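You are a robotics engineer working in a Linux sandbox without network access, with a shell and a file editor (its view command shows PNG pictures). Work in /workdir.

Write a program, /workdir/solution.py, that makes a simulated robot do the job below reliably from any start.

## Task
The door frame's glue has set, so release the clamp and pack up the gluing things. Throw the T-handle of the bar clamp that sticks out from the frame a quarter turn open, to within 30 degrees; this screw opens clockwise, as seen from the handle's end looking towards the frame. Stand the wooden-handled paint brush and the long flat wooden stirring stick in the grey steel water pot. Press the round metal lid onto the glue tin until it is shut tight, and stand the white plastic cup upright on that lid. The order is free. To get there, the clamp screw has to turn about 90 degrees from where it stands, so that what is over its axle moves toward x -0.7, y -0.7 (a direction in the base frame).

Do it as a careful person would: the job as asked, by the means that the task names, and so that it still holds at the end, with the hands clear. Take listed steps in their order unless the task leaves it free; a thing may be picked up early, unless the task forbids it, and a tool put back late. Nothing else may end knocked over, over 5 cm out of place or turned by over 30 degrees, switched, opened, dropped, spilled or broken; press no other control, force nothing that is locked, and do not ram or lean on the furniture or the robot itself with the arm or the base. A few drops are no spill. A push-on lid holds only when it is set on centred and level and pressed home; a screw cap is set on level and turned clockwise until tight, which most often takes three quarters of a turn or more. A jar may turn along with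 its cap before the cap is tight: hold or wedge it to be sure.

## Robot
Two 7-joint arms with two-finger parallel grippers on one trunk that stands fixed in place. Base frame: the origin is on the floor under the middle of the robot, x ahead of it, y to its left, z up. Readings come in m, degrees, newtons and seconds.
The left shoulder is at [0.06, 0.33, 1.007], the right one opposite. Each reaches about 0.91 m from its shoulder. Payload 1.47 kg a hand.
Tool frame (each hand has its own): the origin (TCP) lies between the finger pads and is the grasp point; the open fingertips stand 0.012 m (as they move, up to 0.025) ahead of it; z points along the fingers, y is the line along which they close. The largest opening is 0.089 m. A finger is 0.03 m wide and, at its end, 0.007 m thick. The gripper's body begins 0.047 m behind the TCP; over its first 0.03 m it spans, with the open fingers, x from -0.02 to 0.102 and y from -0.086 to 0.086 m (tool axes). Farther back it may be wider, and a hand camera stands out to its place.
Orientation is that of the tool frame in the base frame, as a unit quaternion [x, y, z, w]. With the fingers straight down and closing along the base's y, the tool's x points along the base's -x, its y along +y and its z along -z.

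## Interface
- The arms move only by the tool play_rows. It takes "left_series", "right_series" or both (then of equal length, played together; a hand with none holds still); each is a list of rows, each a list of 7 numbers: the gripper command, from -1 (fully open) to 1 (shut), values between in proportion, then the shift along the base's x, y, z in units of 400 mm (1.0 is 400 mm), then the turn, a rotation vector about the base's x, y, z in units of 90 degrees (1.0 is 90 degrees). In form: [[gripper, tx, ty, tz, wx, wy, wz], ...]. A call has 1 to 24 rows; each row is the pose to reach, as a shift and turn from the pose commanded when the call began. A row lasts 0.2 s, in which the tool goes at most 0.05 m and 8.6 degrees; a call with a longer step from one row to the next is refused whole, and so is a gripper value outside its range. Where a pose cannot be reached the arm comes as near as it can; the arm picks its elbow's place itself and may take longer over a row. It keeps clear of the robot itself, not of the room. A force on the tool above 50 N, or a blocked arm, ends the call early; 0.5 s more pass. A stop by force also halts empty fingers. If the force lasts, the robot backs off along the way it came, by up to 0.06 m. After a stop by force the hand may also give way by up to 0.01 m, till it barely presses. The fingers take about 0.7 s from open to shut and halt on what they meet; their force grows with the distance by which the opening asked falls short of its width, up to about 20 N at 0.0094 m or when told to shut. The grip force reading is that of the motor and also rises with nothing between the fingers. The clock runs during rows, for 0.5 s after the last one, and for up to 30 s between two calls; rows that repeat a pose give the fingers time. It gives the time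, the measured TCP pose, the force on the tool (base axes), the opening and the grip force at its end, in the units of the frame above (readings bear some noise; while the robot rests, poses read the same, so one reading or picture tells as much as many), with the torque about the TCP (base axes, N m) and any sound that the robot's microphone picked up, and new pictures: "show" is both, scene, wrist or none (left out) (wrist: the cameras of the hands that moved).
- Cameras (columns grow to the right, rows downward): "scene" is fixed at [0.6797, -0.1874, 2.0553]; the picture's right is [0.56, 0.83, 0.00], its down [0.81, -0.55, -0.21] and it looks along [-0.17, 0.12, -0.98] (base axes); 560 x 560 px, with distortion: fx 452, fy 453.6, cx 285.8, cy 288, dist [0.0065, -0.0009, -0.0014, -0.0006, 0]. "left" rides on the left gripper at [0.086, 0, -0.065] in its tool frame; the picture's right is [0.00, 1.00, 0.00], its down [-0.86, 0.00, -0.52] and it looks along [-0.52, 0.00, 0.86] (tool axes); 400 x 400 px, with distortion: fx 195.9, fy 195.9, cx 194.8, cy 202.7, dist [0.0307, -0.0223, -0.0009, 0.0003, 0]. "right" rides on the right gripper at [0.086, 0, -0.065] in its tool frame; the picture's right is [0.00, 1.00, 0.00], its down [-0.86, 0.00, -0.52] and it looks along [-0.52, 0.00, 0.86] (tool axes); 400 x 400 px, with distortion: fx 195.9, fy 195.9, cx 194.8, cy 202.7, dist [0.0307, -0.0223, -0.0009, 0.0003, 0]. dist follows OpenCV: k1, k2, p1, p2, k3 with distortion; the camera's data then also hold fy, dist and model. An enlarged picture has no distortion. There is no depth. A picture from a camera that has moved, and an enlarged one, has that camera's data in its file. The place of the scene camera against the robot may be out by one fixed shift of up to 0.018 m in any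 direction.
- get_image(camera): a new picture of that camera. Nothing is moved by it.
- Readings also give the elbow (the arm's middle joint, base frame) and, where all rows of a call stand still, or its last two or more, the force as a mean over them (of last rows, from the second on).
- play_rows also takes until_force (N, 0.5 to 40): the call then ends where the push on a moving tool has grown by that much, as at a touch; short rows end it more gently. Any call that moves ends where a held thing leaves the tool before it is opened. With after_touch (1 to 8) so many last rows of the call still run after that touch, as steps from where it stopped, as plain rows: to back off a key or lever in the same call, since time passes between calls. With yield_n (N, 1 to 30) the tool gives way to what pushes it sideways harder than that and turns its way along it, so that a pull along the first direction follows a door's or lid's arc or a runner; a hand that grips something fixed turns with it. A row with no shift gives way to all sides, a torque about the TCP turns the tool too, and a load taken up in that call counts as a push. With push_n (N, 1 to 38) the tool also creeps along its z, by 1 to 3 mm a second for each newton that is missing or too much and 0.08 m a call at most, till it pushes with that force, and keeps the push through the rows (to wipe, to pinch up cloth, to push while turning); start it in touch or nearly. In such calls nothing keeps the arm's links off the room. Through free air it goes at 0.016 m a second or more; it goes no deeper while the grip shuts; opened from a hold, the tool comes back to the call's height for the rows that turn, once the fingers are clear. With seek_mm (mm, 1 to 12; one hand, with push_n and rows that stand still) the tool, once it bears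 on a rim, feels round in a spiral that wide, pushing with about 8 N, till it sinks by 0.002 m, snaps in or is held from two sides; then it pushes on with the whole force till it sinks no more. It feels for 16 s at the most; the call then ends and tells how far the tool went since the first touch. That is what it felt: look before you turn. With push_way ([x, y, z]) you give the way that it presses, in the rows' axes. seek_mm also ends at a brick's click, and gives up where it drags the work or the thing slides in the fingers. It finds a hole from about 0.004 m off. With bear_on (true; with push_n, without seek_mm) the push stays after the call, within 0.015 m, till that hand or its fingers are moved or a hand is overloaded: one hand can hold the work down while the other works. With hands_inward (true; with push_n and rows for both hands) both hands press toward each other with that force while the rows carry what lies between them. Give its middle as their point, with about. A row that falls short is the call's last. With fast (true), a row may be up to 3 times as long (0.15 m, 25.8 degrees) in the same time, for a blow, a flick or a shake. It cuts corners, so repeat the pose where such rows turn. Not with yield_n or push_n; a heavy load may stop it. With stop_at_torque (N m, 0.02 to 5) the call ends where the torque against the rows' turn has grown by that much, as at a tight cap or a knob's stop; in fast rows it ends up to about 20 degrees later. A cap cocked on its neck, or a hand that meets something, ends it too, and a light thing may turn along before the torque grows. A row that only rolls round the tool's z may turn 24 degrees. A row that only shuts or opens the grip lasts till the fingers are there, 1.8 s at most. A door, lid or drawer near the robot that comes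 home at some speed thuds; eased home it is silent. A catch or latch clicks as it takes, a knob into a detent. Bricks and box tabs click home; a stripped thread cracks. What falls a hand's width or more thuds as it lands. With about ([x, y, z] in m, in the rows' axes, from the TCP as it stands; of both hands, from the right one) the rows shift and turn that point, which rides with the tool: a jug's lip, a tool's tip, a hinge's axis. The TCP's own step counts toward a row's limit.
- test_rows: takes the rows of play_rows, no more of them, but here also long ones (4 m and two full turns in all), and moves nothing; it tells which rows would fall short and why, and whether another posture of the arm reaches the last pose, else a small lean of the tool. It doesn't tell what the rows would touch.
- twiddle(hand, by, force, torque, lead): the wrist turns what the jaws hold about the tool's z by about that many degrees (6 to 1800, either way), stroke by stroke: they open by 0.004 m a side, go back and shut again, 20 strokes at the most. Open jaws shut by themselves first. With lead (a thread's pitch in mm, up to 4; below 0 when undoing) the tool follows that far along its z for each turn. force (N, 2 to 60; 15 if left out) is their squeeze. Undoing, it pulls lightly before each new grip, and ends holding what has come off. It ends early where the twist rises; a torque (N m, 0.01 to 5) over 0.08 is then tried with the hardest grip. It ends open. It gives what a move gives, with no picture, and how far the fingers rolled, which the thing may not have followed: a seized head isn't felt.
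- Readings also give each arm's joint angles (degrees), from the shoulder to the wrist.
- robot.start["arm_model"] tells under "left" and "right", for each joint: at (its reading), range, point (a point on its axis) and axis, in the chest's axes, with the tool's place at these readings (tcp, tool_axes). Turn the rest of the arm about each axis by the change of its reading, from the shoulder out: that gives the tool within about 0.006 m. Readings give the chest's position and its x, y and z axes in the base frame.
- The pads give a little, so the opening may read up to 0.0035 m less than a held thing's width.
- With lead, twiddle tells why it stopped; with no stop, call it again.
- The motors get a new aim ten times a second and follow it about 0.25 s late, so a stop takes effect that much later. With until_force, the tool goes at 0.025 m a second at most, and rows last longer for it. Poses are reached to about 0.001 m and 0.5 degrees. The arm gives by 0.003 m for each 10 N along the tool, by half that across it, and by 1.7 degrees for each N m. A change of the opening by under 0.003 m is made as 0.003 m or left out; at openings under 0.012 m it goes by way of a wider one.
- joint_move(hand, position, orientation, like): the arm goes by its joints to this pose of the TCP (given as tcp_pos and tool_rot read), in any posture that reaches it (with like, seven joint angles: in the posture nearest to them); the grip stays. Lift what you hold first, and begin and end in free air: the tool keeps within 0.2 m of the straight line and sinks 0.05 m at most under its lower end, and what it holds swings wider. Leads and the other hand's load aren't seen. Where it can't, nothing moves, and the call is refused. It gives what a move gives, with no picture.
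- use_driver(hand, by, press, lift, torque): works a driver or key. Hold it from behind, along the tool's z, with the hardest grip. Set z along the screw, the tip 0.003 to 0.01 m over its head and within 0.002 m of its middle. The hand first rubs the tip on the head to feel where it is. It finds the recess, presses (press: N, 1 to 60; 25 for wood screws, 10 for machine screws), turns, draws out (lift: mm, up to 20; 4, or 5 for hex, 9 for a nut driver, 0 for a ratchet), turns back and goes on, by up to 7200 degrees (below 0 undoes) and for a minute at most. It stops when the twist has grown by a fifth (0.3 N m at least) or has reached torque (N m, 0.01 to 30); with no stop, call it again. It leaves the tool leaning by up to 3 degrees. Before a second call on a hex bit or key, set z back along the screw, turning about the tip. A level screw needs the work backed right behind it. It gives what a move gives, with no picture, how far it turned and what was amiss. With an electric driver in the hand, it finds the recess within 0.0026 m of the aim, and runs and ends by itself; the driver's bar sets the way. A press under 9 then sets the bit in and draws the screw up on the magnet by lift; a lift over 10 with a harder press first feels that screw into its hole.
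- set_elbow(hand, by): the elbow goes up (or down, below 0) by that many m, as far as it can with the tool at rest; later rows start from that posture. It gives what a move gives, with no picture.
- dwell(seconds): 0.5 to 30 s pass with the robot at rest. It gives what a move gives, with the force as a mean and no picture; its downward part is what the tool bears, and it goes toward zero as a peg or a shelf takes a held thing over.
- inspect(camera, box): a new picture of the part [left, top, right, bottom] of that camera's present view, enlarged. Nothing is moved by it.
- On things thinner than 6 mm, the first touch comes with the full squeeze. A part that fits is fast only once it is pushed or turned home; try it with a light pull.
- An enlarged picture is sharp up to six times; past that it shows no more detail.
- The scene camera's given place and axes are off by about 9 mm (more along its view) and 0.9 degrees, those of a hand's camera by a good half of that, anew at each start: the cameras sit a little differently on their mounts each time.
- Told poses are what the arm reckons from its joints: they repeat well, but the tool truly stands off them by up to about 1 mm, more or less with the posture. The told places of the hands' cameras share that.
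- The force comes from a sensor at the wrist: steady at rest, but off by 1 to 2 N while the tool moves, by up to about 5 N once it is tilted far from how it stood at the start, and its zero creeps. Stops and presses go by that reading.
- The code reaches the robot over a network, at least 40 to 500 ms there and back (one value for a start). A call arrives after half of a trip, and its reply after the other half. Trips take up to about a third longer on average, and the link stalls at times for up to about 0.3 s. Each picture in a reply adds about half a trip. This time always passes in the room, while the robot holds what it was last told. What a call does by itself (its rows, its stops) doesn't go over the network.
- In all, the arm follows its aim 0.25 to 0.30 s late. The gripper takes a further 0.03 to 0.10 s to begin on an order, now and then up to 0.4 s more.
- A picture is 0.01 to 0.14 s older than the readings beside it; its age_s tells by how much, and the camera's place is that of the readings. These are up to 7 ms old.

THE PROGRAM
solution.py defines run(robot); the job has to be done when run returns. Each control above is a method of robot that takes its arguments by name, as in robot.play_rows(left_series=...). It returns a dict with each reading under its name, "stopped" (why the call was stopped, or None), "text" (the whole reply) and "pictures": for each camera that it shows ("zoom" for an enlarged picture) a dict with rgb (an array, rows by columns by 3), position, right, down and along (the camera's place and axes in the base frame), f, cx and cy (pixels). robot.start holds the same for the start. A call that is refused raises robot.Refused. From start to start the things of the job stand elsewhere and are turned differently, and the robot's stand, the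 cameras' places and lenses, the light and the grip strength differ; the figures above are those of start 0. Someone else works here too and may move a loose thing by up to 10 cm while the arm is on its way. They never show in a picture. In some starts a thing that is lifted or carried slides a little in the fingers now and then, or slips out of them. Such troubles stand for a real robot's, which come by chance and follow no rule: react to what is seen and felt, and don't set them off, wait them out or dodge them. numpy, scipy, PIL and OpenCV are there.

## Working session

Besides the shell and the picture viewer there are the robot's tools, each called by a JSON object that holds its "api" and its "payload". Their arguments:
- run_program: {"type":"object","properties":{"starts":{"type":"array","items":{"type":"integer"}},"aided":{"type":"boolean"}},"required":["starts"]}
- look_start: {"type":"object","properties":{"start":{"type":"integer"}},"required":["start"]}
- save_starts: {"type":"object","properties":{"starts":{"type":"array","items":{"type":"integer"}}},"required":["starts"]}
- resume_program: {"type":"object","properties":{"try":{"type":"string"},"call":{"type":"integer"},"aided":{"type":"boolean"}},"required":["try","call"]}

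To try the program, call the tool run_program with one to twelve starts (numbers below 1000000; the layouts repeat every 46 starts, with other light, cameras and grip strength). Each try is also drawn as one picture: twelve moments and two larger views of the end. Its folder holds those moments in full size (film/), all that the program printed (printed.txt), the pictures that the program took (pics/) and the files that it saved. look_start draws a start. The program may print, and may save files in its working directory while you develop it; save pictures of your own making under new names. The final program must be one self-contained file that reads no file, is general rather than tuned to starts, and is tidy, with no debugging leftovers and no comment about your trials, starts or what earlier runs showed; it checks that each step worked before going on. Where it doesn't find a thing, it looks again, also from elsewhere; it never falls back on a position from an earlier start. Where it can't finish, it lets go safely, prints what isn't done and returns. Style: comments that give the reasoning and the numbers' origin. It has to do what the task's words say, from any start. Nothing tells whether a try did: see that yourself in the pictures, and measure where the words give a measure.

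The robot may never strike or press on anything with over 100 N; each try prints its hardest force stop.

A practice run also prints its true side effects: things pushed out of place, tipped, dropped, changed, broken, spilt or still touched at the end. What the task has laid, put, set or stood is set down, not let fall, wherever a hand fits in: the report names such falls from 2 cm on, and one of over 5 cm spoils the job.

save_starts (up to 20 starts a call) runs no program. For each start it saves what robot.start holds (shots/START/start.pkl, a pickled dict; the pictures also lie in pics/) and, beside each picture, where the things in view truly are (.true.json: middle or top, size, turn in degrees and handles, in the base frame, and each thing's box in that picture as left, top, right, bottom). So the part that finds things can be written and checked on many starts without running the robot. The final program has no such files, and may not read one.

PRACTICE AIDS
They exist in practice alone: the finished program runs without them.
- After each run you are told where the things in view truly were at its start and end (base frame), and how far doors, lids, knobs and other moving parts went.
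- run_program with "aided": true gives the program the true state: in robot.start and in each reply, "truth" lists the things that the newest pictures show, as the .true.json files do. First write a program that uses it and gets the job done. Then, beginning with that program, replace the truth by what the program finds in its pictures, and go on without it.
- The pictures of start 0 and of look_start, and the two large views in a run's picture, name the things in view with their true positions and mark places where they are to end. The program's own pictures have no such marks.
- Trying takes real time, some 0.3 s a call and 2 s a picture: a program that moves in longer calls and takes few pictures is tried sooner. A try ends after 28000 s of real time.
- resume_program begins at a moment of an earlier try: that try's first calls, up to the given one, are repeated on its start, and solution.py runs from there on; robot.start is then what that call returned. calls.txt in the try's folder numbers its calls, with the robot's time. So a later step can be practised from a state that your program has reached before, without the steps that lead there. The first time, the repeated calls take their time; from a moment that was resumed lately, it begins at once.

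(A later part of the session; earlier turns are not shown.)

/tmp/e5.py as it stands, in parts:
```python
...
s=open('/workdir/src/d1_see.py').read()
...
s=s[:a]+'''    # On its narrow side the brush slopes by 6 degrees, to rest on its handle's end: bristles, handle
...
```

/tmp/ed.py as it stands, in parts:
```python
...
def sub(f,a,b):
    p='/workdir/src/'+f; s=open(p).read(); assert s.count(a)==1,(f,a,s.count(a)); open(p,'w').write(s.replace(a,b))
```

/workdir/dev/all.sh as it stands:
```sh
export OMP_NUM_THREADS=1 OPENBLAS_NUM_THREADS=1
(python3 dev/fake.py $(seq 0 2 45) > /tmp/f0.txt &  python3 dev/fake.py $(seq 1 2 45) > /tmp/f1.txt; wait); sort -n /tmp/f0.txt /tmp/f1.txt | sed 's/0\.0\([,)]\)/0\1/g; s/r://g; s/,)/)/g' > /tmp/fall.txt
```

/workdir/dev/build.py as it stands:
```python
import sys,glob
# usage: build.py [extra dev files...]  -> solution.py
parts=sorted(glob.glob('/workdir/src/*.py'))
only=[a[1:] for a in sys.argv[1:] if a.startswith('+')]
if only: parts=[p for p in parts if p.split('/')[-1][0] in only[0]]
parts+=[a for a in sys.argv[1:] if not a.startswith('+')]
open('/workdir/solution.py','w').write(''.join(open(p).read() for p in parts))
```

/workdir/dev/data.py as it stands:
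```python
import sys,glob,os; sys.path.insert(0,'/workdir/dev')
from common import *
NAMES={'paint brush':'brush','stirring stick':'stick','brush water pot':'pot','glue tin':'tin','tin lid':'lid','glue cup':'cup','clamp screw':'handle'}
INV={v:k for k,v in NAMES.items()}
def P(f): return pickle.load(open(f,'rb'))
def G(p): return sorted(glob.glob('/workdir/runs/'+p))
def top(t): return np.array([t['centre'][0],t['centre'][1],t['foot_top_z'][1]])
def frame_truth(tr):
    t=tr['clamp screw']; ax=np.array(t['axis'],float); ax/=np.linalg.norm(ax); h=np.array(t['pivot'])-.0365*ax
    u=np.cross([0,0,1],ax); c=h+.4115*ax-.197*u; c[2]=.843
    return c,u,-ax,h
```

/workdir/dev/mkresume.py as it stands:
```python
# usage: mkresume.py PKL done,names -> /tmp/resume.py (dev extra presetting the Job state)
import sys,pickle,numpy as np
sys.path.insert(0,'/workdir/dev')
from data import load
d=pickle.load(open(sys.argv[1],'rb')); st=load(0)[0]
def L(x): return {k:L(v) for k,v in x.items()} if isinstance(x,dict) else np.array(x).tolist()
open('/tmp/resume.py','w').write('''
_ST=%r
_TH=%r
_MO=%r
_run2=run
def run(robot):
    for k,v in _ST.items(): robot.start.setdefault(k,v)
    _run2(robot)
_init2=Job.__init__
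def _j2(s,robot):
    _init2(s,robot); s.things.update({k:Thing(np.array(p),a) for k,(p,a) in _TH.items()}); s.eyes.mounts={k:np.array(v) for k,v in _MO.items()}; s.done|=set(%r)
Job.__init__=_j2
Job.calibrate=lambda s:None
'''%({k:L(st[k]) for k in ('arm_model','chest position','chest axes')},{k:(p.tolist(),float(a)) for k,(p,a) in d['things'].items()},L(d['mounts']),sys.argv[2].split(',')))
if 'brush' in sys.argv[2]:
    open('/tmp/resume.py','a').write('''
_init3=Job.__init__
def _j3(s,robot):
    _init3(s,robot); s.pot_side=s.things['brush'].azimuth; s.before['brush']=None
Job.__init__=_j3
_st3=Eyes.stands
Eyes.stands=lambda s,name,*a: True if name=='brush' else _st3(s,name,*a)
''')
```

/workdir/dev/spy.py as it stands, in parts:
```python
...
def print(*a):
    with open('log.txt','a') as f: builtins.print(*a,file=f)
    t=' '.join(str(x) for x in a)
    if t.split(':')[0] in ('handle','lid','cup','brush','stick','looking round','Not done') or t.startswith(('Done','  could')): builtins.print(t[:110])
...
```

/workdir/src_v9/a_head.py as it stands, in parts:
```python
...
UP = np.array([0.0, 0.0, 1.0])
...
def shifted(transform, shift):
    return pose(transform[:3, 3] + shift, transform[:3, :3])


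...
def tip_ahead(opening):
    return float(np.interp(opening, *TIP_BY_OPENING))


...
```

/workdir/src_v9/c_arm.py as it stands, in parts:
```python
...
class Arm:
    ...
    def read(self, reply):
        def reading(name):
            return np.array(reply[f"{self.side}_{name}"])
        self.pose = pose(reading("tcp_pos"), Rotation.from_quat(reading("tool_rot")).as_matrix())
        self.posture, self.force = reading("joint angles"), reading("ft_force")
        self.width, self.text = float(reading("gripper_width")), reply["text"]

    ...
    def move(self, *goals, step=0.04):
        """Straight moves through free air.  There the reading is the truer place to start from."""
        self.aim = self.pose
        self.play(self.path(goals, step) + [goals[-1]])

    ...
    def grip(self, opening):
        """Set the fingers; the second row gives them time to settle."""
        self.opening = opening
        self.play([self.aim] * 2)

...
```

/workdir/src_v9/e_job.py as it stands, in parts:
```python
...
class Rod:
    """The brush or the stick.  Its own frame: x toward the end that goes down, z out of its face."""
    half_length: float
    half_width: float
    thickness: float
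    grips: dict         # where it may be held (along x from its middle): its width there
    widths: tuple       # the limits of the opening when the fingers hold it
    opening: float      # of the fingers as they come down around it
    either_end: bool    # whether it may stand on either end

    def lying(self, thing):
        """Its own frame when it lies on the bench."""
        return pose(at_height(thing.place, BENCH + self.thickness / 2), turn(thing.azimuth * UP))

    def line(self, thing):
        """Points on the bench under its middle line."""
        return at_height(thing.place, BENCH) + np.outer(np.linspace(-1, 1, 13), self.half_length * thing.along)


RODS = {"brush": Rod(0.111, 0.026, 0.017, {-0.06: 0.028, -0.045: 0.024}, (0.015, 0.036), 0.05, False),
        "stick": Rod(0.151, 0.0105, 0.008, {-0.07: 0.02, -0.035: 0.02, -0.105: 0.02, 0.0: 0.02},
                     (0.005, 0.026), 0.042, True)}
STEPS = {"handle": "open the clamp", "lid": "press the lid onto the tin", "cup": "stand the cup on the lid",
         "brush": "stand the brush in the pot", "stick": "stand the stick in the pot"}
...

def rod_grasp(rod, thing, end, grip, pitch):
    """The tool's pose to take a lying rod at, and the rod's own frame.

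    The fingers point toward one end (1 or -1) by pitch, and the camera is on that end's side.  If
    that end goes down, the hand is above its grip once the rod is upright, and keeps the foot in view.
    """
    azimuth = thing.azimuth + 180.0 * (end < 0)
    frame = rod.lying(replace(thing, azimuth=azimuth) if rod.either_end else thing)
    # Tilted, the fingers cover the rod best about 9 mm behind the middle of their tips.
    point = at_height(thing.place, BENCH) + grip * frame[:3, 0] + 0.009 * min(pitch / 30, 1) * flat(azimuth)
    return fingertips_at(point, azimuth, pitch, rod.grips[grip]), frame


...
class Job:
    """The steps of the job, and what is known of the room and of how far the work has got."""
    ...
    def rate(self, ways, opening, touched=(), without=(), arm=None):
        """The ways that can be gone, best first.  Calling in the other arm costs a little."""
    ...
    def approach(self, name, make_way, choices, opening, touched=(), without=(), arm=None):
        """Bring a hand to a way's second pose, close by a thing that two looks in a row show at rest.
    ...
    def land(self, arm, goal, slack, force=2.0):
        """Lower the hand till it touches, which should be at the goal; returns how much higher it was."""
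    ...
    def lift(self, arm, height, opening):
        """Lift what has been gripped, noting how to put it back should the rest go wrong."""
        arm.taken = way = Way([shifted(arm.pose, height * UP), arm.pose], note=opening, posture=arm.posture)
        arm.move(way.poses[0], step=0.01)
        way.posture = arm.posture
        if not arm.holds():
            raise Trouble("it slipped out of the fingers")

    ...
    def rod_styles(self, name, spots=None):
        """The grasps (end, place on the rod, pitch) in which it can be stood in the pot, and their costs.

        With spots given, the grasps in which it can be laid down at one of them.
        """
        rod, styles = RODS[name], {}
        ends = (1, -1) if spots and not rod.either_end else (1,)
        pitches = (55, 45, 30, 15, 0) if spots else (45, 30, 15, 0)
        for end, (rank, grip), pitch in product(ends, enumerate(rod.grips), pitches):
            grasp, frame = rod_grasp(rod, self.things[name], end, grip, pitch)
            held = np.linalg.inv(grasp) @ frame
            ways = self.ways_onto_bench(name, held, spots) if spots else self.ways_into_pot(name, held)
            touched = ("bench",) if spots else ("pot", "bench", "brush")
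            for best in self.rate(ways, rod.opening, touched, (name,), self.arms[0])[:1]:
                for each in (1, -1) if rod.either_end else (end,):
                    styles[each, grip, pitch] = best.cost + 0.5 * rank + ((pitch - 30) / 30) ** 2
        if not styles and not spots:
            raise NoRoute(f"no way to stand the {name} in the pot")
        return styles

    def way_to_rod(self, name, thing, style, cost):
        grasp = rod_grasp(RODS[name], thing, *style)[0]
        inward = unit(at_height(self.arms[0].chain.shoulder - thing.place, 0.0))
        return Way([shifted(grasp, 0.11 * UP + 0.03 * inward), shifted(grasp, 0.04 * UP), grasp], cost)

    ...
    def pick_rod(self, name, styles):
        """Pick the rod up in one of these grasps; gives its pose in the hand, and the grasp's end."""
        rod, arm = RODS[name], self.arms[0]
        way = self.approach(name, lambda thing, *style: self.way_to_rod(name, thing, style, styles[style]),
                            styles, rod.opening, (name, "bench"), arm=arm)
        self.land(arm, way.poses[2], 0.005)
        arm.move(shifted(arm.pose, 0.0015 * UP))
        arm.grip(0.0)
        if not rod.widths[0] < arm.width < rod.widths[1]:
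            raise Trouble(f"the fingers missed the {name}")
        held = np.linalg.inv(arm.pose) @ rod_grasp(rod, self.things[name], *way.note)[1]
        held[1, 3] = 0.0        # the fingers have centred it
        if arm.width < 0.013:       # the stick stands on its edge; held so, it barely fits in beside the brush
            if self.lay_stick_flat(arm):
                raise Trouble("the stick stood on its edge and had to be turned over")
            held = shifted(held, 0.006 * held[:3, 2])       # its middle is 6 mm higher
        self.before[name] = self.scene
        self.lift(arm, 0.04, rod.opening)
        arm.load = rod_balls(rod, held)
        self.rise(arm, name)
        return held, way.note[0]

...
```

```bash
cd /workdir; grep -n "\.opening\b" src/e_job.py | grep -i "rod\|RODS"; grep -n "\.grips\|\.widths" src/*.py dev/fake.py dev/spy.py dev/drop.py dev/mc*.py; grep -n "rod.opening\|RODS\[.*\].opening" dev/fake.py dev/spy.py dev/drop.py dev/mc*.py; cat dev/mc2.py; cat dev/fake.py
```

```text
650:            for best in self.rate(ways, rod.opening, touched, (name,), self.arms[0])[:1]:
667:        for way in reversed(self.rate(ways, RODS[name].opening, ("bench",), (name,), self.arms[0])):
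704:        arm.grip(RODS[name].opening)
815:                            styles, rod.opening, (name, "bench"), arm=arm)
828:        self.lift(arm, 0.04, rod.opening)
src/e_job.py:73:    return fingertips_at(point, azimuth, pitch, rod.grips[grip]), frame
src/e_job.py:645:        for end, (rank, grip), pitch in product(ends, enumerate(rod.grips), pitches):
src/e_job.py:819:        if not rod.widths[0] < arm.width < rod.widths[1]:
"""Offline planning with a rod lying anywhere, any way round."""
from fake import *
def trial(k):
    s=k%46; rng=np.random.default_rng(k+1000); name=['brush','brush','stick'][k%3]; st,tr=load(s)
    class R: start=st; expect=0.007; swing=0; Refused=KeyError
    R.tr=tr; R.edit=lambda t:None; j=FJob(R); j.log=[]; troubles=[]; j.survey(); arm=j.arms[0]; th=j.things
    th['lid']=Thing(at_height(th['tin'].place,LID_SHUT)); th['cup']=Thing(th['lid'].place+CUP_HEIGHT*UP); j.done|={'handle','lid','cup'}
    while True:
        new=Thing(at_height(j.eyes.region(name)[0]+rng.uniform(-.4,.4,3),th[name].place[2]),rng.uniform(0,360)); line=RODS[name].line(new)
        if j.gaps(name,line).min()>0.005 and j.on_bench(line) and 0.3<apart(new.place,arm.chain.shoulder)<0.86: th[name]=new; break
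    info='%s r%.2f az%d gap%.0f'%(name,apart(new.place,arm.chain.shoulder),wrap(new.azimuth-bearing(new.place-arm.chain.shoulder)),1000*j.gaps(name,line).min())
    def attempt(n,*acts):
        if len(troubles)>1: return False
        try:
            for a in acts: a()
            return True
        except Trouble as e: troubles.append(n+':'+str(e)[:30]); j.failed+=j.begun[-1:]; j.arms[0].taken=None; j.arms[0].load=NO_LOAD; return False
    j.attempt=attempt
    with contextlib.redirect_stdout(io.StringIO()): j.work()
    return '%d L%d %s %s %s %s'%(k,s,'ok' if len(j.done)==5 else 'FAIL',info,troubles[:2],' '.join(j.log).replace('r:',''))
if __name__=='__main__':
    from multiprocessing import Pool
    ks=range(int(sys.argv[1]),int(sys.argv[2])) if sys.argv[1]!='k' else [int(a) for a in sys.argv[2:]]
    with Pool(2) as p:
        for r in p.imap(trial,ks): print(r,flush=True)
"""Kinematic stand-in for the robot: checks the planning on all layouts offline."""
import sys,time,io,contextlib; sys.path.insert(0,'/workdir/dev')
from lib import *
exec(open('/workdir/src/e_job.py').read())
CL=[(-0.405,-0.087),(-0.461,-0.311),(-0.52,-0.456)]
class Eyes(Eyes):
    def picture(s,arm=None): return None
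    def follow(s,*a): return True
    def find(s,*a): return True
    def moved(s,name): return False
    def calibrate(s): pass
    def look(s,arm,name):
        if name=='lid' and s.things['lid'].place[2]>0.94 and apart(s.things['lid'].place,s.things['tin'].place)<0.01: s.things['lid']=Thing(at_height(s.things['tin'].place,0.943))
        return s.things[name]
    def bar_angle(s,arm):
        s.k=getattr(s,'k',0)+1; return 0 if s.k==1 else 90
    def in_hand(s,arm,name,held,end): return held
class FArm(Arm):
    def play(s,poses,**kw):
        s.parked=False
        for T in poses:
            q,m=s.chain.solve(s.posture[None],T[None],3,0.02); s.posture=q[0]
            if m[0]>0.003 or s.chain.leeway(q[0])<0: raise Trouble('fake: short %.3f %s'%(m[0],q[0].round()))
        s.pose=s.aim=poses[-1]; s.text='snap'; return False
    def can_go(s,g): return True
    def grip(s,o):
        s.opening=o; s.width={0.0:s.robot.expect,CUP_GRIP:0.075,CUP_GRIP-0.005:0.07}.get(o,o)
    def swing(s,q,goal):
        s.robot.swing+=np.abs(q-s.posture).max(); s.posture=q; s.pose=s.aim=s.chain.forward(q)[0] if goal is None else goal; s.parked=False
Arm=FArm
class FJob(Job):
    def attempt(s,name,*actions):
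        for a in actions: a()
        return True
    def survey(s):
        for arm in s.arms: s.park(arm)
        class Sc: tones_at=lambda l: l
        s.scene=Sc
        if not s.things:
            tr=s.eyes.robot.tr; s.things.update(true_things(tr)); s.eyes.robot.edit(s.things)
            fr=s.things['frame']; at=lambda a,b: fr.place+a*fr.along+b*fr.across
            s.clutter=[Solid(at(*CL[0]),0.865,0.04),Solid(at(*CL[1]),0.81,0.007,fr.azimuth+70,(0.06,0.004)),Solid(at(*CL[2]),0.865,0.007,fr.azimuth+165,(0.06,0.035))]
    def land(s,arm,goal,slack,force=2):
        arm.move(goal); return 0.0
    def begin(s,ways,*a,**k):
        w=super().begin(ways,*a,**k)
        s._laid=w.poses[min(1,len(w.poses)-1)]
        s.log.append('%s:%.1f%s'%(w.arm.side[0],w.cost,str(tuple(round(float(x),2) if abs(x)<1 else int(x) for x in np.atleast_1d(w.note))).replace(' ','') if w.note is not None and not isinstance(w.note,Thing) else '')); return w
    def pick_rod(s,name,st):
        s.eyes.robot.expect=0.025 if name=='brush' else 0.02; s.log.append(name); return super().pick_rod(name,st)
    def lay_rod_anew(s,name,st,spots):
        s.log.append('RELAY'); super().lay_rod_anew(name,st,spots)
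        fr=s._laid@s._held; s.things[name]=Thing(at_height(fr[:3,3],s.things[name].place[2]),bearing(fr[:3,0]))
    def ways_onto_bench(s,name,held,spots):
        s._held=held; return super().ways_onto_bench(name,held,spots)
    def calibrate(s): s.log=[]
    def drag(s,name,*a):
        if name!='lid': s.log.append('DRAG-'+name)
        return super().drag(name,*a)
def fake(s,edit=lambda things:None):
    st,tr=load(s)
    class R: start=st; expect=0.007; swing=0; Refused=KeyError
    R.tr=tr; R.edit=edit; j=FJob(R); j.log=[]; t=time.time()
    try:
        with contextlib.redirect_stdout(io.StringIO()): j.work()
        res='ok' if len(j.done)==5 else 'FAIL '+str(j.done)
    except Trouble as e: res='FAIL '+str(e)
    return ' '.join([str(s),res,'%.0fs'%(time.time()-t),str(int(R.swing))]+j.log)
if __name__=='__main__':
  for s in [int(a) for a in sys.argv[1:]] or range(46): print(fake(s),flush=True)
```

```bash
cd /workdir; (cd dev; OMP_NUM_THREADS=1 timeout 500 python3 mc2.py 0 138 > /tmp/mc2_old.txt); grep -c " ok " /tmp/mc2_old.txt; wc -l /tmp/mc2_old.txt; grep FAIL /tmp/mc2_old.txt | cut -c1-170
python3 - <<'E'
exec(open('/tmp/ed.py').read())
f='e_job.py'
sub(f,'''    grips: dict         # where it may be held (along x from its middle): its width there
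    widths: tuple       # the limits of the opening when the fingers hold it
    opening: float      # of the fingers as they come down around it
''','''    grips: tuple        # where it may be held to go into the pot: how far along x, and its width there
    holds: tuple        # the same, to be laid down elsewhere
    thinnest: float     # the least opening at which the fingers can be holding it
''')
sub(f,'''RODS = {"brush": Rod(0.111, 0.026, 0.017, {-0.06: 0.028, -0.045: 0.024}, (0.015, 0.036), 0.05, False),
        "stick": Rod(0.151, 0.0105, 0.008, {-0.07: 0.02, -0.035: 0.02, -0.105: 0.02, 0.0: 0.02},
                     (0.005, 0.026), 0.042, True)}
''','''STICK_GRIPS = tuple((along, 0.02) for along in (-0.07, -0.035, -0.105, 0.0))
# Taken by its handle from the bristles' side, the brush's weight swings it out of the fingers.  So to
# be turned round it is held by its ferrule, where it is about in balance.
RODS = {"brush": Rod(0.111, 0.026, 0.017, ((-0.06, 0.028), (-0.045, 0.024)), ((0.033, 0.051),), 0.015, False),
        "stick": Rod(0.151, 0.0105, 0.008, STICK_GRIPS, STICK_GRIPS, 0.005, True)}
''')
sub(f,'''def rod_grasp(rod, thing, end, grip, pitch):''','''def opening_for(styles):
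    """How wide the fingers come down around a rod for any of these grasps: 11 mm clear on each side."""
    return max(width for _, _, width, _ in styles) + 0.022


def rod_grasp(rod, thing, end, grip, width, pitch):''')
sub(f,'pitch, rod.grips[grip]), frame','pitch, width), frame')
sub(f,'''(end, place on the rod, pitch) in which it can be stood in the pot, and their costs.''','''(end, place on the rod, width, pitch) in which it can be stood in the pot, and their costs.''')
sub(f,'''product(ends, enumerate(rod.grips), pitches):
            grasp, frame = rod_grasp(rod, self.things[name], end, grip, pitch)
''','''product(ends, enumerate(rod.holds if spots else rod.grips), pitches):
            style = end, *grip, pitch
            grasp, frame = rod_grasp(rod, self.things[name], *style)
''')
sub(f,'self.rate(ways, rod.opening, touched, (name,), self.arms[0])[:1]','self.rate(ways, opening_for([style]), touched, (name,), self.arms[0])[:1]')
sub(f,'styles[each, grip, pitch] =','styles[(each, *grip, pitch)] =')
sub(f,'self.rate(ways, RODS[name].opening, ("bench",)','self.rate(ways, opening_for(styles), ("bench",)')
sub(f,'arm.grip(RODS[name].opening)','arm.grip(opening_for(styles))')
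sub(f,'''        rod, arm = RODS[name], self.arms[0]
        way = self.approach(name, lambda thing, *style: self.way_to_rod(name, thing, style, styles[style]),
                            styles, rod.opening, (name, "bench"), arm=arm)
        self.land(arm, way.poses[2], 0.005)
        arm.move(shifted(arm.pose, 0.0015 * UP))
        arm.grip(0.0)
        if not rod.widths[0] < arm.width < rod.widths[1]:
''','''        rod, arm, opening = RODS[name], self.arms[0], opening_for(styles)
        way = self.approach(name, lambda thing, *style: self.way_to_rod(name, thing, style, styles[style]),
                            styles, opening, (name, "bench"), arm=arm)
        # The tips advance as they shut: by 2 mm on a narrow grip, and by so much more on a wide one.
        advance = max(tip_ahead(way.note[2]) - tip_ahead(opening) - 0.002, 0.0)
        self.land(arm, shifted(way.poses[2], -advance * UP), 0.005)
        arm.move(shifted(arm.pose, (0.0015 + advance) * UP))
        arm.grip(0.0)
        if not rod.thinnest < arm.width < opening - 0.014:
''')
sub(f,'self.lift(arm, 0.04, rod.opening)','self.lift(arm, 0.04, opening)')
E
awk 'length>120' src/e_job.py
```

```text
131
131 /tmp/mc2_old.txt
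```

```bash
cd /workdir/dev; OMP_NUM_THREADS=1 timeout 560 python3 mc2.py 0 138 > /tmp/mc2_new.txt; grep -c " ok " /tmp/mc2_new.txt; wc -l /tmp/mc2_new.txt; grep FAIL /tmp/mc2_new.txt | cut -c1-200; for f in old new; do echo $f relay $(grep -c "RELAY brush" /tmp/mc2_$f.txt) drag $(grep -c "DRAG-brush" /tmp/mc2_$f.txt); done; grep -o "RELAY brush [0-9.]*([^)]*)" /tmp/mc2_new.txt | sed 's/.*(/(/' | sort | uniq -c
```

```text
137
138 /tmp/mc2_new.txt
16 L16 FAIL brush r0.83 az-38 gap19 ['brush:no way within reach', 'brush:no way within reach'] DRAG-stick 13.2(13,-75,45) DRAG-stick DRAG-stick DRAG-brush DRAG-brush 18.1(0.0,-15,30) DRAG-brush DRAG-b
old relay 30 drag 16
new relay 35 drag 16
      2 (-1,0.03,0.05,0.0)
      9 (-1,0.03,0.05,15)
     13 (-1,0.03,0.05,30)
      4 (-1,0.03,0.05,45)
      1 (1,0.03,0.05,15)
      6 (1,0.03,0.05,30)
```

```bash
cd /workdir; python3 - <<'E'
exec(open('/tmp/ed.py').read())
f='e_job.py'
sub(f,'''    holds: tuple        # the same, to be laid down elsewhere
''','''    balanced: tuple     # the same where it may be held from either side, to be laid down elsewhere
''')
sub(f,'''STICK_GRIPS = tuple((along, 0.02) for along in (-0.07, -0.035, -0.105, 0.0))
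# Taken by its handle from the bristles' side, the brush's weight swings it out of the fingers.  So to
# be turned round it is held by its ferrule, where it is about in balance.
''','''# Taken by its handle from the bristles' side, the brush would swing out of the fingers by its own
# weight.  So to be turned round it is held by its ferrule.
''')
sub(f,'0.008, STICK_GRIPS, STICK_GRIPS, 0.005, True)}','0.008, ((-0.07, 0.02), (-0.035, 0.02), (-0.105, 0.02), (0.0, 0.02)),\n                     (), 0.005, True)}')
sub(f,'''        ends = (1, -1) if spots and not rod.either_end else (1,)
        pitches = (55, 45, 30, 15, 0) if spots else (45, 30, 15, 0)
        for end, (rank, grip), pitch in product(ends, enumerate(rod.holds if spots else rod.grips), pitches):
''','''        grips = [(1, rank, grip) for rank, grip in enumerate(rod.grips)]
        grips += [(end, 0, grip) for end in (1, -1) for grip in rod.balanced if spots]
        for (end, rank, grip), pitch in product(grips, (55, 45, 30, 15, 0) if spots else (45, 30, 15, 0)):
''')
E
awk 'length>120' src/e_job.py; cd dev; OMP_NUM_THREADS=1 timeout 570 python3 mc2.py 0 138 > /tmp/mc2_new.txt; grep -c " ok " /tmp/mc2_new.txt; wc -l /tmp/mc2_new.txt; grep FAIL /tmp/mc2_new.txt | cut -c1-200; for f in new; do echo $f relay $(grep -c "RELAY brush" /tmp/mc2_$f.txt) drag $(grep -c "DRAG-brush" /tmp/mc2_$f.txt); done; grep -o "RELAY brush [0-9.]*([^)]*)" /tmp/mc2_new.txt | sed 's/.*(/(/' | sort | uniq -c; grep "^16 " /tmp/mc2_old.txt | cut -c1-400
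```

```text
138
138 /tmp/mc2_new.txt
new relay 34 drag 16
      2 (-1,0.03,0.05,0.0)
      9 (-1,0.03,0.05,15)
     12 (-1,0.03,0.05,30)
      4 (-1,0.03,0.05,45)
      1 (1,0.03,0.05,15)
      6 (1,0.03,0.05,30)
16 L16 ok brush r0.83 az-38 gap19 [] DRAG-stick 13.2(13,-75,45) DRAG-stick DRAG-stick DRAG-brush DRAG-brush 12.9(0.0,-15,30) brush 3.9(1,-0.06,45) 0.5(220,) stick 3.7(-1,-0.07,45) 0.5(220,)
```

```bash
cd /workdir; cp /tmp/fall.txt /tmp/fall_v9.txt; (OMP_NUM_THREADS=1 timeout 560 bash dev/all.sh >/tmp/all.out 2>&1); grep -c " ok " /tmp/fall.txt; grep RELAY /tmp/fall.txt | awk '{printf "%s ", $1; for(i=12;i<=NF;i++) printf "%s ", $i; print ""}' | cut -c1-200; cat > /tmp/only.py <<'E'

TRIES=5
_init4=Job.__init__
def _j4(s,robot): _init4(s,robot); s.done.add('handle')
Job.__init__=_j4
E
sed -n 60,110p dev/spy.py; python3 dev/build.py dev/spy.py /tmp/only.py
```

```text
46
8 RELAY brush 2.5(-1,0.03,0.05,30) 1.7 brush 1.4(1,-0.06,0.03,30) 0.5(300) stick 1.0(-1,-0.07,0.02,30) 0.4(300) 
12 RELAY brush 3.5(1,0.03,0.05,15) 1.7 brush 1.4(1,-0.06,0.03,15) 0.3(240) stick 1.4(-1,-0.07,0.02,15) 0.4(240) 
20 RELAY brush 1.8(-1,0.03,0.05,30) 1.3 brush 1.2(1,-0.06,0.03,30) 0.7(100) stick 2.8(-1,-0.04,0.02,0) 0.7(100) 
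22 RELAY brush 3.6(-1,0.03,0.05,15) 2.7 brush 1.7(1,-0.06,0.03,30) 0.7(220) stick 3.1(1,-0.07,0.02,15) 2.1(190) 
24 brush 1.9(1,-0.06,0.03,30) 0.4(60) RELAY stick 3.5(-1,-0.07,0.02,0) 1.3 stick 1.6(-1,-0.07,0.02,15) 0.4(60) 
34 RELAY brush 3.6(-1,0.03,0.05,0) 1.3 brush 0.8(1,-0.06,0.03,30) 0.4(0) stick 1.0(-1,-0.07,0.02,30) 0.4(0) 
40 RELAY brush 1.9(-1,0.03,0.05,15) 1.0 brush 1.1(1,-0.06,0.03,30) 0.4(300) stick 2.4(1,-0.07,0.02,0) 0.6(300) 
def _s(s,name,*a):
    r=_st(s,name,*a); print("    stands",name,r if name in s.robot.job.done else "True(na) %s"%r); return r
Eyes.stands=_s
_ih=Eyes.in_hand
def _i(s,arm,name,held,end):
    r=_ih(s,arm,name,held,end); t={_NAMES.get(k):v for k,v in s.robot.raw.items()}.get(name)
    print('    held',name,'changed' if r is not held else 'same','prior',(arm.pose@held)[:3,3],'new',(arm.pose@r)[:3,3],'true',t and t['centre'],'w',arm.width); return r
Eyes.in_hand=_i
_sv=Job.survey
def _v(s): _sv(s); print('survey',sorted(s.done),sorted(s.unseen))
Job.survey=_v
_dr=Job.drag
def _d(s,name,*a): print('stroke',name); return _dr(s,name,*a)
Job.drag=_d
_bg=Job.begin
def _g(s,*a,**k):
    w=_bg(s,*a,**k); print('    begin side ',w.arm.side,w.note,round(w.cost,2),'off %.0f'%np.abs(w.arm.posture-w.posture).max()); return w
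Job.begin=_g
_la=Job.lay_rod_anew
def _l(s,name,*a): print('RELAY',name); return _la(s,name,*a)
Job.lay_rod_anew=_l
_cb=Job.calibrate
def _k(s):
    _cb(s); print('survey hidden',[(h.centre[:2].round(3),np.round(h.halves,3),h.top) for h in s.hidden_clutter])
Job.calibrate=_k
_init=Job.__init__
def _j(s,robot): _init(s,robot); robot.job=s
Job.__init__=_j
_run=run
def run(robot):
    try: _run(Spy(robot))
    except Exception:
        import traceback; print(traceback.format_exc()); raise
```

{"api": "run_program", "payload": {"starts": [1034,422,426,434,448,454], "aided": true}}

```text
start 1034: the program ran to its end; ended at 415 s after 268 calls; force stops 0; side effects: none; picture: runs/039_start1034/film.png
truly, at the start (base frame, m): clamp screw middle [0.53, 0.286, 0.824], turned to -0.0 degrees (shut -5400.0, open 1980.0); paint brush middle [0.763, -0.449, 0.808], turned 145.0 degrees; brush water pot middle [0.535, -0.501, 0.847], turned 44.0 degrees; glue tin middle [0.501, -0.296, 0.869], turned 166.0 degrees; stirring stick middle [0.764, -0.298, 0.804], turned -41.0 degrees; glue cup middle [0.897, -0.304, 0.838], turned -117.0 degrees; tin lid middle [0.7, -0.12, 0.847], turned 45.0 degrees; tape measure middle [0.389, -0.431, 0.833], turned 85.0 degrees; clamp jaw middle [0.714, 0.101, 0.784], slid to -0.0 (shut -0.06, open 0.022)
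truly, at the end (base frame, m): clamp screw middle [0.53, 0.286, 0.824], turned to -0.0 degrees (shut -5400.0, open 1980.0); paint brush middle [0.543, -0.482, 0.908], turned -113.0 degrees; brush water pot middle [0.535, -0.501, 0.847], turned 44.0 degrees; glue tin middle [0.501, -0.296, 0.869], turned 166.0 degrees; stirring stick middle [0.546, -0.484, 0.948], turned -120.0 degrees; glue cup middle [0.502, -0.295, 0.98], turned -146.0 degrees; tin lid middle [0.501, -0.296, 0.938], turned 47.0 degrees
truly, parts that move: clamp screw turns from -5400 (shut) to 1980 (open) degrees: -0 at the start, -0 to -0 on the way, -0 at the end; clamp jaw slides from -60 (shut) to 22 (open) mm: -0 at the start, -0 to -0 on the way, -0 at the end

start 422: the program ran to its end; ended at 323 s after 275 calls; force stops 0; side effects: none; picture: runs/039_start422/film.png
truly, at the start (base frame, m): clamp screw middle [0.495, 0.322, 0.824], turned to -0.0 degrees (shut -5400.0, open 1980.0); paint brush middle [0.573, -0.334, 0.808], turned -137.0 degrees; brush water pot middle [0.413, -0.279, 0.847], turned 172.0 degrees; glue tin middle [0.537, -0.212, 0.869], turned 45.0 degrees; stirring stick middle [0.778, -0.437, 0.804], turned 157.0 degrees; glue cup middle [0.781, -0.263, 0.838], turned 53.0 degrees; tin lid middle [0.665, -0.085, 0.847], turned 45.0 degrees; tape measure middle [0.354, -0.396, 0.833], turned 85.0 degrees; clamp jaw middle [0.678, 0.137, 0.784], slid to -0.0 (shut -0.06, open 0.022)
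truly, at the end (base frame, m): clamp screw middle [0.495, 0.322, 0.824], turned to -0.0 degrees (shut -5400.0, open 1980.0); paint brush middle [0.402, -0.26, 0.908], turned -60.0 degrees; brush water pot middle [0.412, -0.278, 0.847], turned 171.0 degrees; glue tin middle [0.537, -0.212, 0.869], turned 45.0 degrees; stirring stick middle [0.372, -0.283, 0.943], turned 167.0 degrees; glue cup middle [0.537, -0.212, 0.98], turned 53.0 degrees; tin lid middle [0.537, -0.212, 0.938], turned 42.0 degrees
truly, parts that move: clamp screw turns from -5400 (shut) to 1980 (open) degrees: -0 at the start, -0 to -0 on the way, -0 at the end; clamp jaw slides from -60 (shut) to 22 (open) mm: -0 at the start, -0 to -0 on the way, -0 at the end

start 426: the program ran to its end; ended at 470 s after 285 calls; force stops 0; side effects: none; picture: runs/039_start426/film.png
truly, at the start (base frame, m): clamp screw middle [0.495, 0.322, 0.824], turned to -0.0 degrees (shut -5400.0, open 1980.0); paint brush middle [0.716, -0.381, 0.808], turned 149.0 degrees; brush water pot middle [0.55, -0.468, 0.847], turned 120.0 degrees; glue tin middle [0.467, -0.236, 0.869], turned -138.0 degrees; stirring stick middle [0.757, -0.304, 0.804], turned 135.0 degrees; glue cup middle [0.79, -0.173, 0.838], turned -39.0 degrees; tin lid middle [0.665, -0.085, 0.847], turned 45.0 degrees; tape measure middle [0.354, -0.396, 0.833], turned 85.0 degrees
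truly, at the end (base frame, m): clamp screw middle [0.495, 0.322, 0.824], turned to -0.0 degrees (shut -5400.0, open 1980.0); paint brush middle [0.551, -0.451, 0.913], turned -95.0 degrees; brush water pot middle [0.55, -0.468, 0.847], turned 120.0 degrees; glue tin middle [0.467, -0.235, 0.869], turned -138.0 degrees; stirring stick middle [0.554, -0.462, 0.952], turned 70.0 degrees; glue cup middle [0.468, -0.235, 0.98], turned -39.0 degrees; tin lid middle [0.467, -0.235, 0.938], turned 43.0 degrees
truly, parts that move: clamp screw turns from -5400 (shut) to 1980 (open) degrees: -0 at the start, -0 to -0 on the way, -0 at the end; clamp jaw slides from -60 (shut) to 22 (open) mm: -0 at the start, -0 to -0 on the way, -0 at the end
brush: right arm: stopped in row 5 (right hand): the held thing left the tool; the commanded pose is now the m
  could not put it back: right arm: a pose was out of reach
brush: right arm: stopped in row 6 (right hand): the held thing left the tool; the commanded pose is now the m

start 434: the program ran to its end; ended at 356 s after 280 calls; force stops 0; side effects: none; picture: runs/039_start434/film.png
truly, at the start (base frame, m): clamp screw middle [0.495, 0.322, 0.824], turned to -0.0 degrees (shut -5400.0, open 1980.0); paint brush middle [0.625, -0.414, 0.808], turned 172.0 degrees; brush water pot middle [0.407, -0.303, 0.847], turned -6.0 degrees; glue tin middle [0.544, -0.189, 0.869], turned -137.0 degrees; stirring stick middle [0.757, -0.304, 0.804], turned 135.0 degrees; glue cup middle [0.848, -0.28, 0.838], turned -2.0 degrees; tin lid middle [0.665, -0.085, 0.847], turned 45.0 degrees; tape measure middle [0.354, -0.396, 0.833], turned 85.0 degrees
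truly, at the end (base frame, m): clamp screw middle [0.495, 0.322, 0.824], turned to -0.0 degrees (shut -5400.0, open 1980.0); paint brush middle [0.41, -0.326, 0.908], turned 97.0 degrees; brush water pot middle [0.407, -0.305, 0.847], turned -5.0 degrees; glue tin middle [0.544, -0.189, 0.869], turned -137.0 degrees; stirring stick middle [0.445, -0.316, 0.943], turned -37.0 degrees; glue cup middle [0.545, -0.189, 0.98], turned -2.0 degrees; tin lid middle [0.544, -0.189, 0.938], turned 45.0 degrees
truly, parts that move: clamp screw turns from -5400 (shut) to 1980 (open) degrees: -0 at the start, -0 to -0 on the way, -0 at the end; clamp jaw slides from -60 (shut) to 22 (open) mm: -0 at the start, -0 to -0 on the way, -0 at the end

start 448: the program ran to its end; ended at 514 s after 336 calls; force stops 0; side effects: none; picture: runs/039_start448/film.png
truly, at the start (base frame, m): clamp screw middle [0.577, -0.172, 0.824], turned to -0.0 degrees (shut -5400.0, open 1980.0); paint brush middle [0.15, -0.71, 0.808], turned 90.0 degrees; brush water pot middle [0.067, -0.778, 0.847], turned 80.0 degrees; glue tin middle [0.279, -0.587, 0.869], turned 5.0 degrees; stirring stick middle [0.278, -0.929, 0.804], turned 34.0 degrees; glue cup middle [0.437, -0.722, 0.838], turned 38.0 degrees; tin lid middle [0.41, -0.58, 0.847], turned 0.0 degrees; clamp jaw middle [0.576, -0.433, 0.784], slid to -0.0 (shut -0.06, open 0.022)
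truly, at the end (base frame, m): clamp screw middle [0.577, -0.172, 0.824], turned to -0.0 degrees (shut -5400.0, open 1980.0); paint brush middle [0.046, -0.779, 0.908], turned 3.0 degrees; brush water pot middle [0.067, -0.778, 0.847], turned 80.0 degrees; glue tin middle [0.279, -0.587, 0.869], turned 5.0 degrees; stirring stick middle [0.052, -0.816, 0.943], turned -131.0 degrees; glue cup middle [0.28, -0.587, 0.98], turned 38.0 degrees; tin lid middle [0.279, -0.587, 0.938], turned -20.0 degrees; tape measure middle [-0.03, -0.58, 0.833], turned 40.0 degrees; red pencil middle [-0.083, -0.787, 0.803], turned 70.0 degrees; cotton rag middle [-0.248, -0.638, 0.801], its own corners [[-0.347, -0.773, 0.801], [-0.113, -0.729, 0.801], [-0.153, -0.511, 0.801], [-0.386, -0.555, 0.801]], 100% lying open
truly, parts that move: clamp screw turns from -5400 (shut) to 1980 (open) degrees: -0 at the start, -0 to -0 on the way, -0 at the end; clamp jaw slides from -60 (shut) to 22 (open) mm: -0 at the start, -0 to -0 on the way, -0 at the end
brush: right arm: stopped in row 5 (right hand): the held thing left the tool; the commanded pose is now the m
brush: right arm: stopped in row 5 (right hand): the held thing left the tool; the commanded pose is now the m

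start 454: the program ran to its end; ended at 346 s after 274 calls; force stops 0; side effects: none; picture: runs/039_start454/film.png
truly, at the start (base frame, m): clamp screw middle [0.495, 0.322, 0.824], turned to -0.0 degrees (shut -5400.0, open 1980.0); paint brush middle [0.655, -0.456, 0.808], turned 169.0 degrees; brush water pot middle [0.411, -0.275, 0.847], turned -134.0 degrees; glue tin middle [0.523, -0.198, 0.869], turned 51.0 degrees; stirring stick middle [0.751, -0.321, 0.804], turned -47.0 degrees; glue cup middle [0.784, -0.183, 0.838], turned -24.0 degrees; tin lid middle [0.665, -0.085, 0.847], turned 45.0 degrees; tape measure middle [0.354, -0.396, 0.833], turned 85.0 degrees
truly, at the end (base frame, m): clamp screw middle [0.495, 0.322, 0.824], turned to -0.0 degrees (shut -5400.0, open 1980.0); paint brush middle [0.399, -0.256, 0.908], turned -56.0 degrees; brush water pot middle [0.411, -0.274, 0.847], turned -133.0 degrees; glue tin middle [0.523, -0.198, 0.869], turned 51.0 degrees; stirring stick middle [0.399, -0.256, 0.948], turned -55.0 degrees; glue cup middle [0.523, -0.197, 0.98], turned -24.0 degrees; tin lid middle [0.523, -0.198, 0.938], turned 47.0 degrees
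truly, parts that move: clamp screw turns from -5400 (shut) to 1980 (open) degrees: -0 at the start, -0 to -0 on the way, -0 at the end; clamp jaw slides from -60 (shut) to 22 (open) mm: -0 at the start, -0 to -0 on the way, -0 at the end
```

```bash
cd /workdir; cp solution_v9.py solution.py; for s in 426 448; do echo == $s; sed -n "/survey \['cup'/,\$p" runs/039_start$s/log.txt | grep -v " err \|stands\|^survey" | sed -n 1,30p | cut -c1-210; done; for s in 1034 422 434 454; do echo == $s; sed -n "/RELAY brush/,/^survey/p" runs/039_start$s/log.txt | grep -v "scene\|stands\|^survey" | cut -c1-200; done
```

```text
== 426
RELAY brush
    begin side  right (1, 0.033, 0.051, 15) 3.48 off 0
  #166 play_rows ['stopped in row 5 (right hand): the held thing left the tool; the commanded pose is now the measured one']
brush: right arm: stopped in row 5 (right hand): the held thing left the tool; the commanded pose is now the measured one
  #167 play_rows ['right hand out of reach, approached as far as the arm can: row 6 (row 6: the arm is stretched; short by 0.003 m and 0.0 degrees)']
  could not put it back: right arm: a pose was out of reach
  #169 play_rows ['right hand out of reach, approached as far as the arm can: row 1 (row 1: the arm is stretched; short by 0.015 m and 0.0 degrees)']
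  #170 play_rows ['right hand out of reach, approached as far as the arm can: row 1 (row 1: the arm is stretched; short by 0.016 m and 0.0 degrees)']
    begin side  right (1, -0.045, 0.024, 0) 4.9 off 2
  #190 play_rows ['stopped in row 6 (right hand): the held thing left the tool; the commanded pose is now the measured one']
  #190(189) MOVED paint brush [ 0.714 -0.383  0.808] -> [ 0.716 -0.393  0.808] rel [ 0.045 -0.001  0.017] -> [ 0.038 -0.008  0.057] tilt 0 yaw 147.0 w 0.0
brush: right arm: stopped in row 6 (right hand): the held thing left the tool; the commanded pose is now the measured one
  #193 play_rows ['right hand out of reach, approached as far as the arm can: row 3 (row 3: the arm is stretched; short by 0.021 m and 0.0 degrees)']
    begin side  right (1, -0.045, 0.024, 0) 4.72 off 2
    held brush same prior [ 0.6938 -0.3717  0.9176] new [ 0.6938 -0.3717  0.9176] true [0.695, -0.372, 0.917] w 0.0265
    begin side  right 260 1.6 off 2
    held brush same prior [ 0.5396 -0.5263  1.0605] new [ 0.5396 -0.5263  1.0605] true [0.539, -0.524, 1.064] w 0.0261
    held brush same prior [ 0.5502 -0.4679  0.9115] new [ 0.5502 -0.4679  0.9115] true [0.55, -0.466, 0.915] w 0.0261
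    begin side  right (-1, -0.07, 0.02, 15) 1.86 off 0
    held stick same prior [ 0.757  -0.3036  0.9145] new [ 0.757  -0.3036  0.9145] true [0.757, -0.304, 0.914] w 0.0191
    begin side  right 245 0.85 off 6
    held stick changed prior [ 0.5237 -0.5291  1.1008] new [ 0.5255 -0.5273  1.0966] true [0.524, -0.529, 1.101] w 0.0191
    held stick same prior [ 0.5471 -0.4852  0.9506] new [ 0.5471 -0.4852  0.9506] true [0.546, -0.487, 0.955] w 0.0191
  #280(279) MOVED stirring stick [ 0.552 -0.472  0.956] -> [ 0.554 -0.462  0.952] rel [ 0.063 -0.     0.043] -> [0.063 0.003 0.054] tilt 78 yaw 70.0 w 0.0449
== 448
RELAY brush
    begin side  right (-1, 0.033, 0.051, 0) 3.74 off 2
    begin side  right None 1.44 off 1
    begin side  right (1, -0.06, 0.028, 30) 0.73 off 3
  #219 play_rows ['stopped in row 5 (right hand): the held thing left the tool; the commanded pose is now the measured one']
  #219(218) MOVED paint brush [ 0.322 -0.774  0.847] -> [ 0.294 -0.781  0.808] rel [0.045 0.001 0.05 ] -> [-0.034 -0.007  0.13 ] tilt 0 yaw 16.0 w 0.0
brush: right arm: stopped in row 5 (right hand): the held thing left the tool; the commanded pose is now the measured one
    begin side  right (1, -0.06, 0.028, 30) 0.8 off 1
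  #241 play_rows ['stopped in row 5 (right hand): the held thing left the tool; the commanded pose is now the measured one']
brush: right arm: stopped in row 5 (right hand): the held thing left the tool; the commanded pose is now the measured one
    begin side  right (1, -0.06, 0.028, 0) 2.75 off 1
    held brush same prior [ 0.293  -0.7798  0.9175] new [ 0.293  -0.7798  0.9175] true [0.292, -0.78, 0.917] w 0.0299
    begin side  right 0 1.4 off 2
    #274 scene pot not seen
    held brush same prior [ 0.127  -0.7775  1.0603] new [ 0.127  -0.7775  1.0603] true [0.126, -0.777, 1.061] w 0.0299
    held brush changed prior [ 0.0672 -0.7776  0.9136] new [ 0.0616 -0.7767  0.9145] true [0.067, -0.777, 0.914] w 0.0299
    #281 scene pot not seen
  #282(281) MOVED paint brush [ 0.067 -0.777  0.914] -> [ 0.055 -0.778  0.92 ] rel [ 0.06  -0.001  0.017] -> [ 0.055 -0.     0.018] tilt 84 yaw -2.0 w 0.0288
  #283(282) MOVED paint brush [ 0.055 -0.778  0.92 ] -> [ 0.046 -0.779  0.908] rel [ 0.055 -0.     0.018] -> [0.066 0.001 0.028] tilt 69 yaw 3.0 w 0.0449
    #292 scene pot not seen
    begin side  right (-1, -0.07, 0.02, 30) 0.99 off 2
    held stick same prior [ 0.2796 -0.9297  0.9141] new [ 0.2796 -0.9297  0.9141] true [0.279, -0.93, 0.914] w 0.0189
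    begin side  right 0 0.45 off 3
    #318 scene pot not seen
    held stick same prior [ 0.1342 -0.7777  1.1007] new [ 0.1342 -0.7777  1.1007] true [0.134, -0.778, 1.1] w 0.0189
  #321(320) MOVED stirring stick [ 0.076 -0.778  1.08 ] -> [ 0.083 -0.778  0.983] rel [ 0.052 -0.     0.06 ] -> [ 0.055 -0.     0.06 ] tilt 90 yaw -153.0 w 0.0189
    held stick changed prior [ 0.0841 -0.7782  0.9588] new [ 0.0854 -0.7778  0.9528] true [0.087, -0.778, 0.955] w 0.0189
    #325 scene pot not seen
  #327(326) MOVED stirring stick [ 0.072 -0.778  0.956] -> [ 0.052 -0.816  0.943] rel [ 0.056 -0.     0.058] -> [0.054 0.038 0.082] tilt 73 yaw -131.0 w 0.0449
    #336 scene pot not seen
== 1034
RELAY brush
    begin side  right (-1, 0.033, 0.051, 15) 3.58 off 0
    #159 right brush err -0.5 0.3 0.0 az -0.3 s 0.86
    #161 right brush err -0.3 0.4 0.0 az -0.2 s 0.91
    begin side  right None 2.59 off 10
== 422
RELAY brush
    begin side  right (-1, 0.033, 0.051, 30) 2.53 off 0
    #160 right brush err -0.8 1.1 0.0 az 0.4 s 0.90
  #161(160) MOVED paint brush [ 0.573 -0.334  0.808] -> [ 0.518 -0.406  0.808] rel [-0.016  0.02   0.139] -> [-0.078  0.013  0.023] tilt 0 yaw -135.0 w 0.0728
    #162 right brush err -1.2 0.9 0.0 az -0.1 s 0.67
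    begin side  right (-1, 0.033, 0.051, 15) 2.2 off 2
    #166 right brush err -0.8 1.0 0.0 az 0.2 s 0.89
    #168 right brush err -0.8 1.3 0.0 az 0.1 s 0.86
    begin side  right None 1.61 off 1
== 434
RELAY brush
    begin side  right (-1, 0.033, 0.051, 30) 1.79 off 1
    #161 right brush err 0.5 1.0 0.0 az -0.5 s 0.90
    #163 right brush err 0.7 1.2 0.0 az -0.4 s 0.85
    begin side  right None 1.28 off 0
== 454
RELAY brush
    begin side  right (-1, 0.033, 0.051, 15) 1.84 off 0
    #170 right brush err -0.9 -1.1 0.0 az 0.4 s 0.90
    #172 right brush err -0.3 -1.6 0.0 az 0.4 s 0.92
    begin side  right None 0.98 off 10
```

```bash
cd /workdir; sed -n "/RELAY brush/,/^survey/p" runs/039_start426/log.txt | cut -c1-160; sed -n 156,174p runs/039_start426/calls.txt | awk '{printf "%s:%s(%s) ",$1,$4,$2}'; echo; ls runs/039_start426/L15[5-9]* runs/039_start426/L1[67]*; python3 dev/mkresume.py $(ls runs/039_start426/L1*scene_picture_survey.pkl | awk -F'/L' '$2+0<160' | tail -1) handle,lid,cup
```

```text
RELAY brush
    begin side  right (1, 0.033, 0.051, 15) 3.48 off 0
    #158 right brush err 0.7 0.3 0.0 az 0.4 s 0.91
    #160 right brush err 0.8 0.3 0.0 az 0.6 s 0.81
  #166 play_rows ['stopped in row 5 (right hand): the held thing left the tool; the commanded pose is now the measured one']
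brush: right arm: stopped in row 5 (right hand): the held thing left the tool; the commanded pose is now the measured one
  #167 play_rows ['right hand out of reach, approached as far as the arm can: row 6 (row 6: the arm is stretched; short by 0.003 m and 0.0 degrees)']
  could not put it back: right arm: a pose was out of reach
  #169 play_rows ['right hand out of reach, approached as far as the arm can: row 1 (row 1: the arm is stretched; short by 0.015 m and 0.0 degrees)']
  #170 play_rows ['right hand out of reach, approached as far as the arm can: row 1 (row 1: the arm is stretched; short by 0.016 m and 0.0 degrees)']
    #174 scene cup err -0.4 1.8 0.0 az 0.0 s 0.78
    #175 scene pot err 0.3 0.1 0.0 az 0.0 s 0.85
    stands brush True(na) False
    #176 scene brush err -1.1 0.0 0.0 az -0.5 s 0.87
    #177 scene stick err 0.5 -0.1 0.0 az -0.2 s 0.92
survey ['cup', 'handle', 'lid'] []
156:joint_move(249.9) 157:test_rows(250.3) 158:get_image(250.7) 159:play_rows(252.6) 160:get_image(253.1) 161:play_rows(254.7) 162:play_rows(257.1) 163:play_rows(259.0) 164:play_rows(260.4) 165:play_rows(262.1) 166:play_rows(263.9) 167:play_rows(266.0) 168:play_rows(268.0) 169:play_rows(269.1) 170:play_rows(270.2) 171:joint_move(273.7) 172:joint_move(277.1) 173:get_image(277.5) 174:inspect(278.2) 
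runs/039_start426/L158_right_picture_look.pkl
runs/039_start426/L160_right_picture_look.pkl
runs/039_start426/L173_scene_picture_survey.pkl
runs/039_start426/L174_sceneZ_enlarge_confirm.pkl
runs/039_start426/L175_sceneZ_enlarge_confirm.pkl
runs/039_start426/L176_sceneZ_enlarge_confirm.pkl
runs/039_start426/L177_sceneZ_enlarge_confirm.pkl
```

```bash
cd /workdir; cat > solution.py <<'E'
def run(robot):
    def show(tag, r):
        t=[x for x in r.get('truth',[]) if x['name']=='paint brush']
        print(tag, r['right_tcp_pos'], 'w', r['right_gripper_width'], 'gf', r['right_grip_force'], 'F', r['right_ft_force'], (r['stopped'] or '')[:70], t and (t[0]['centre'], t[0].get('tilt')))
    r=robot.play_rows(right_series=[[1,0,0,0,0,0,0]]*2, show='wrist'); show('grip', r)
    r=robot.play_rows(right_series=[[1,0,0,0.02*k,0,0,0] for k in (1,2,3,4,5,5)], show='wrist'); show('lift', r)
    r=robot.dwell(seconds=1.0); robot.get_image(camera='right'); show('dwell', r)
E
```

```text
(no output)
```

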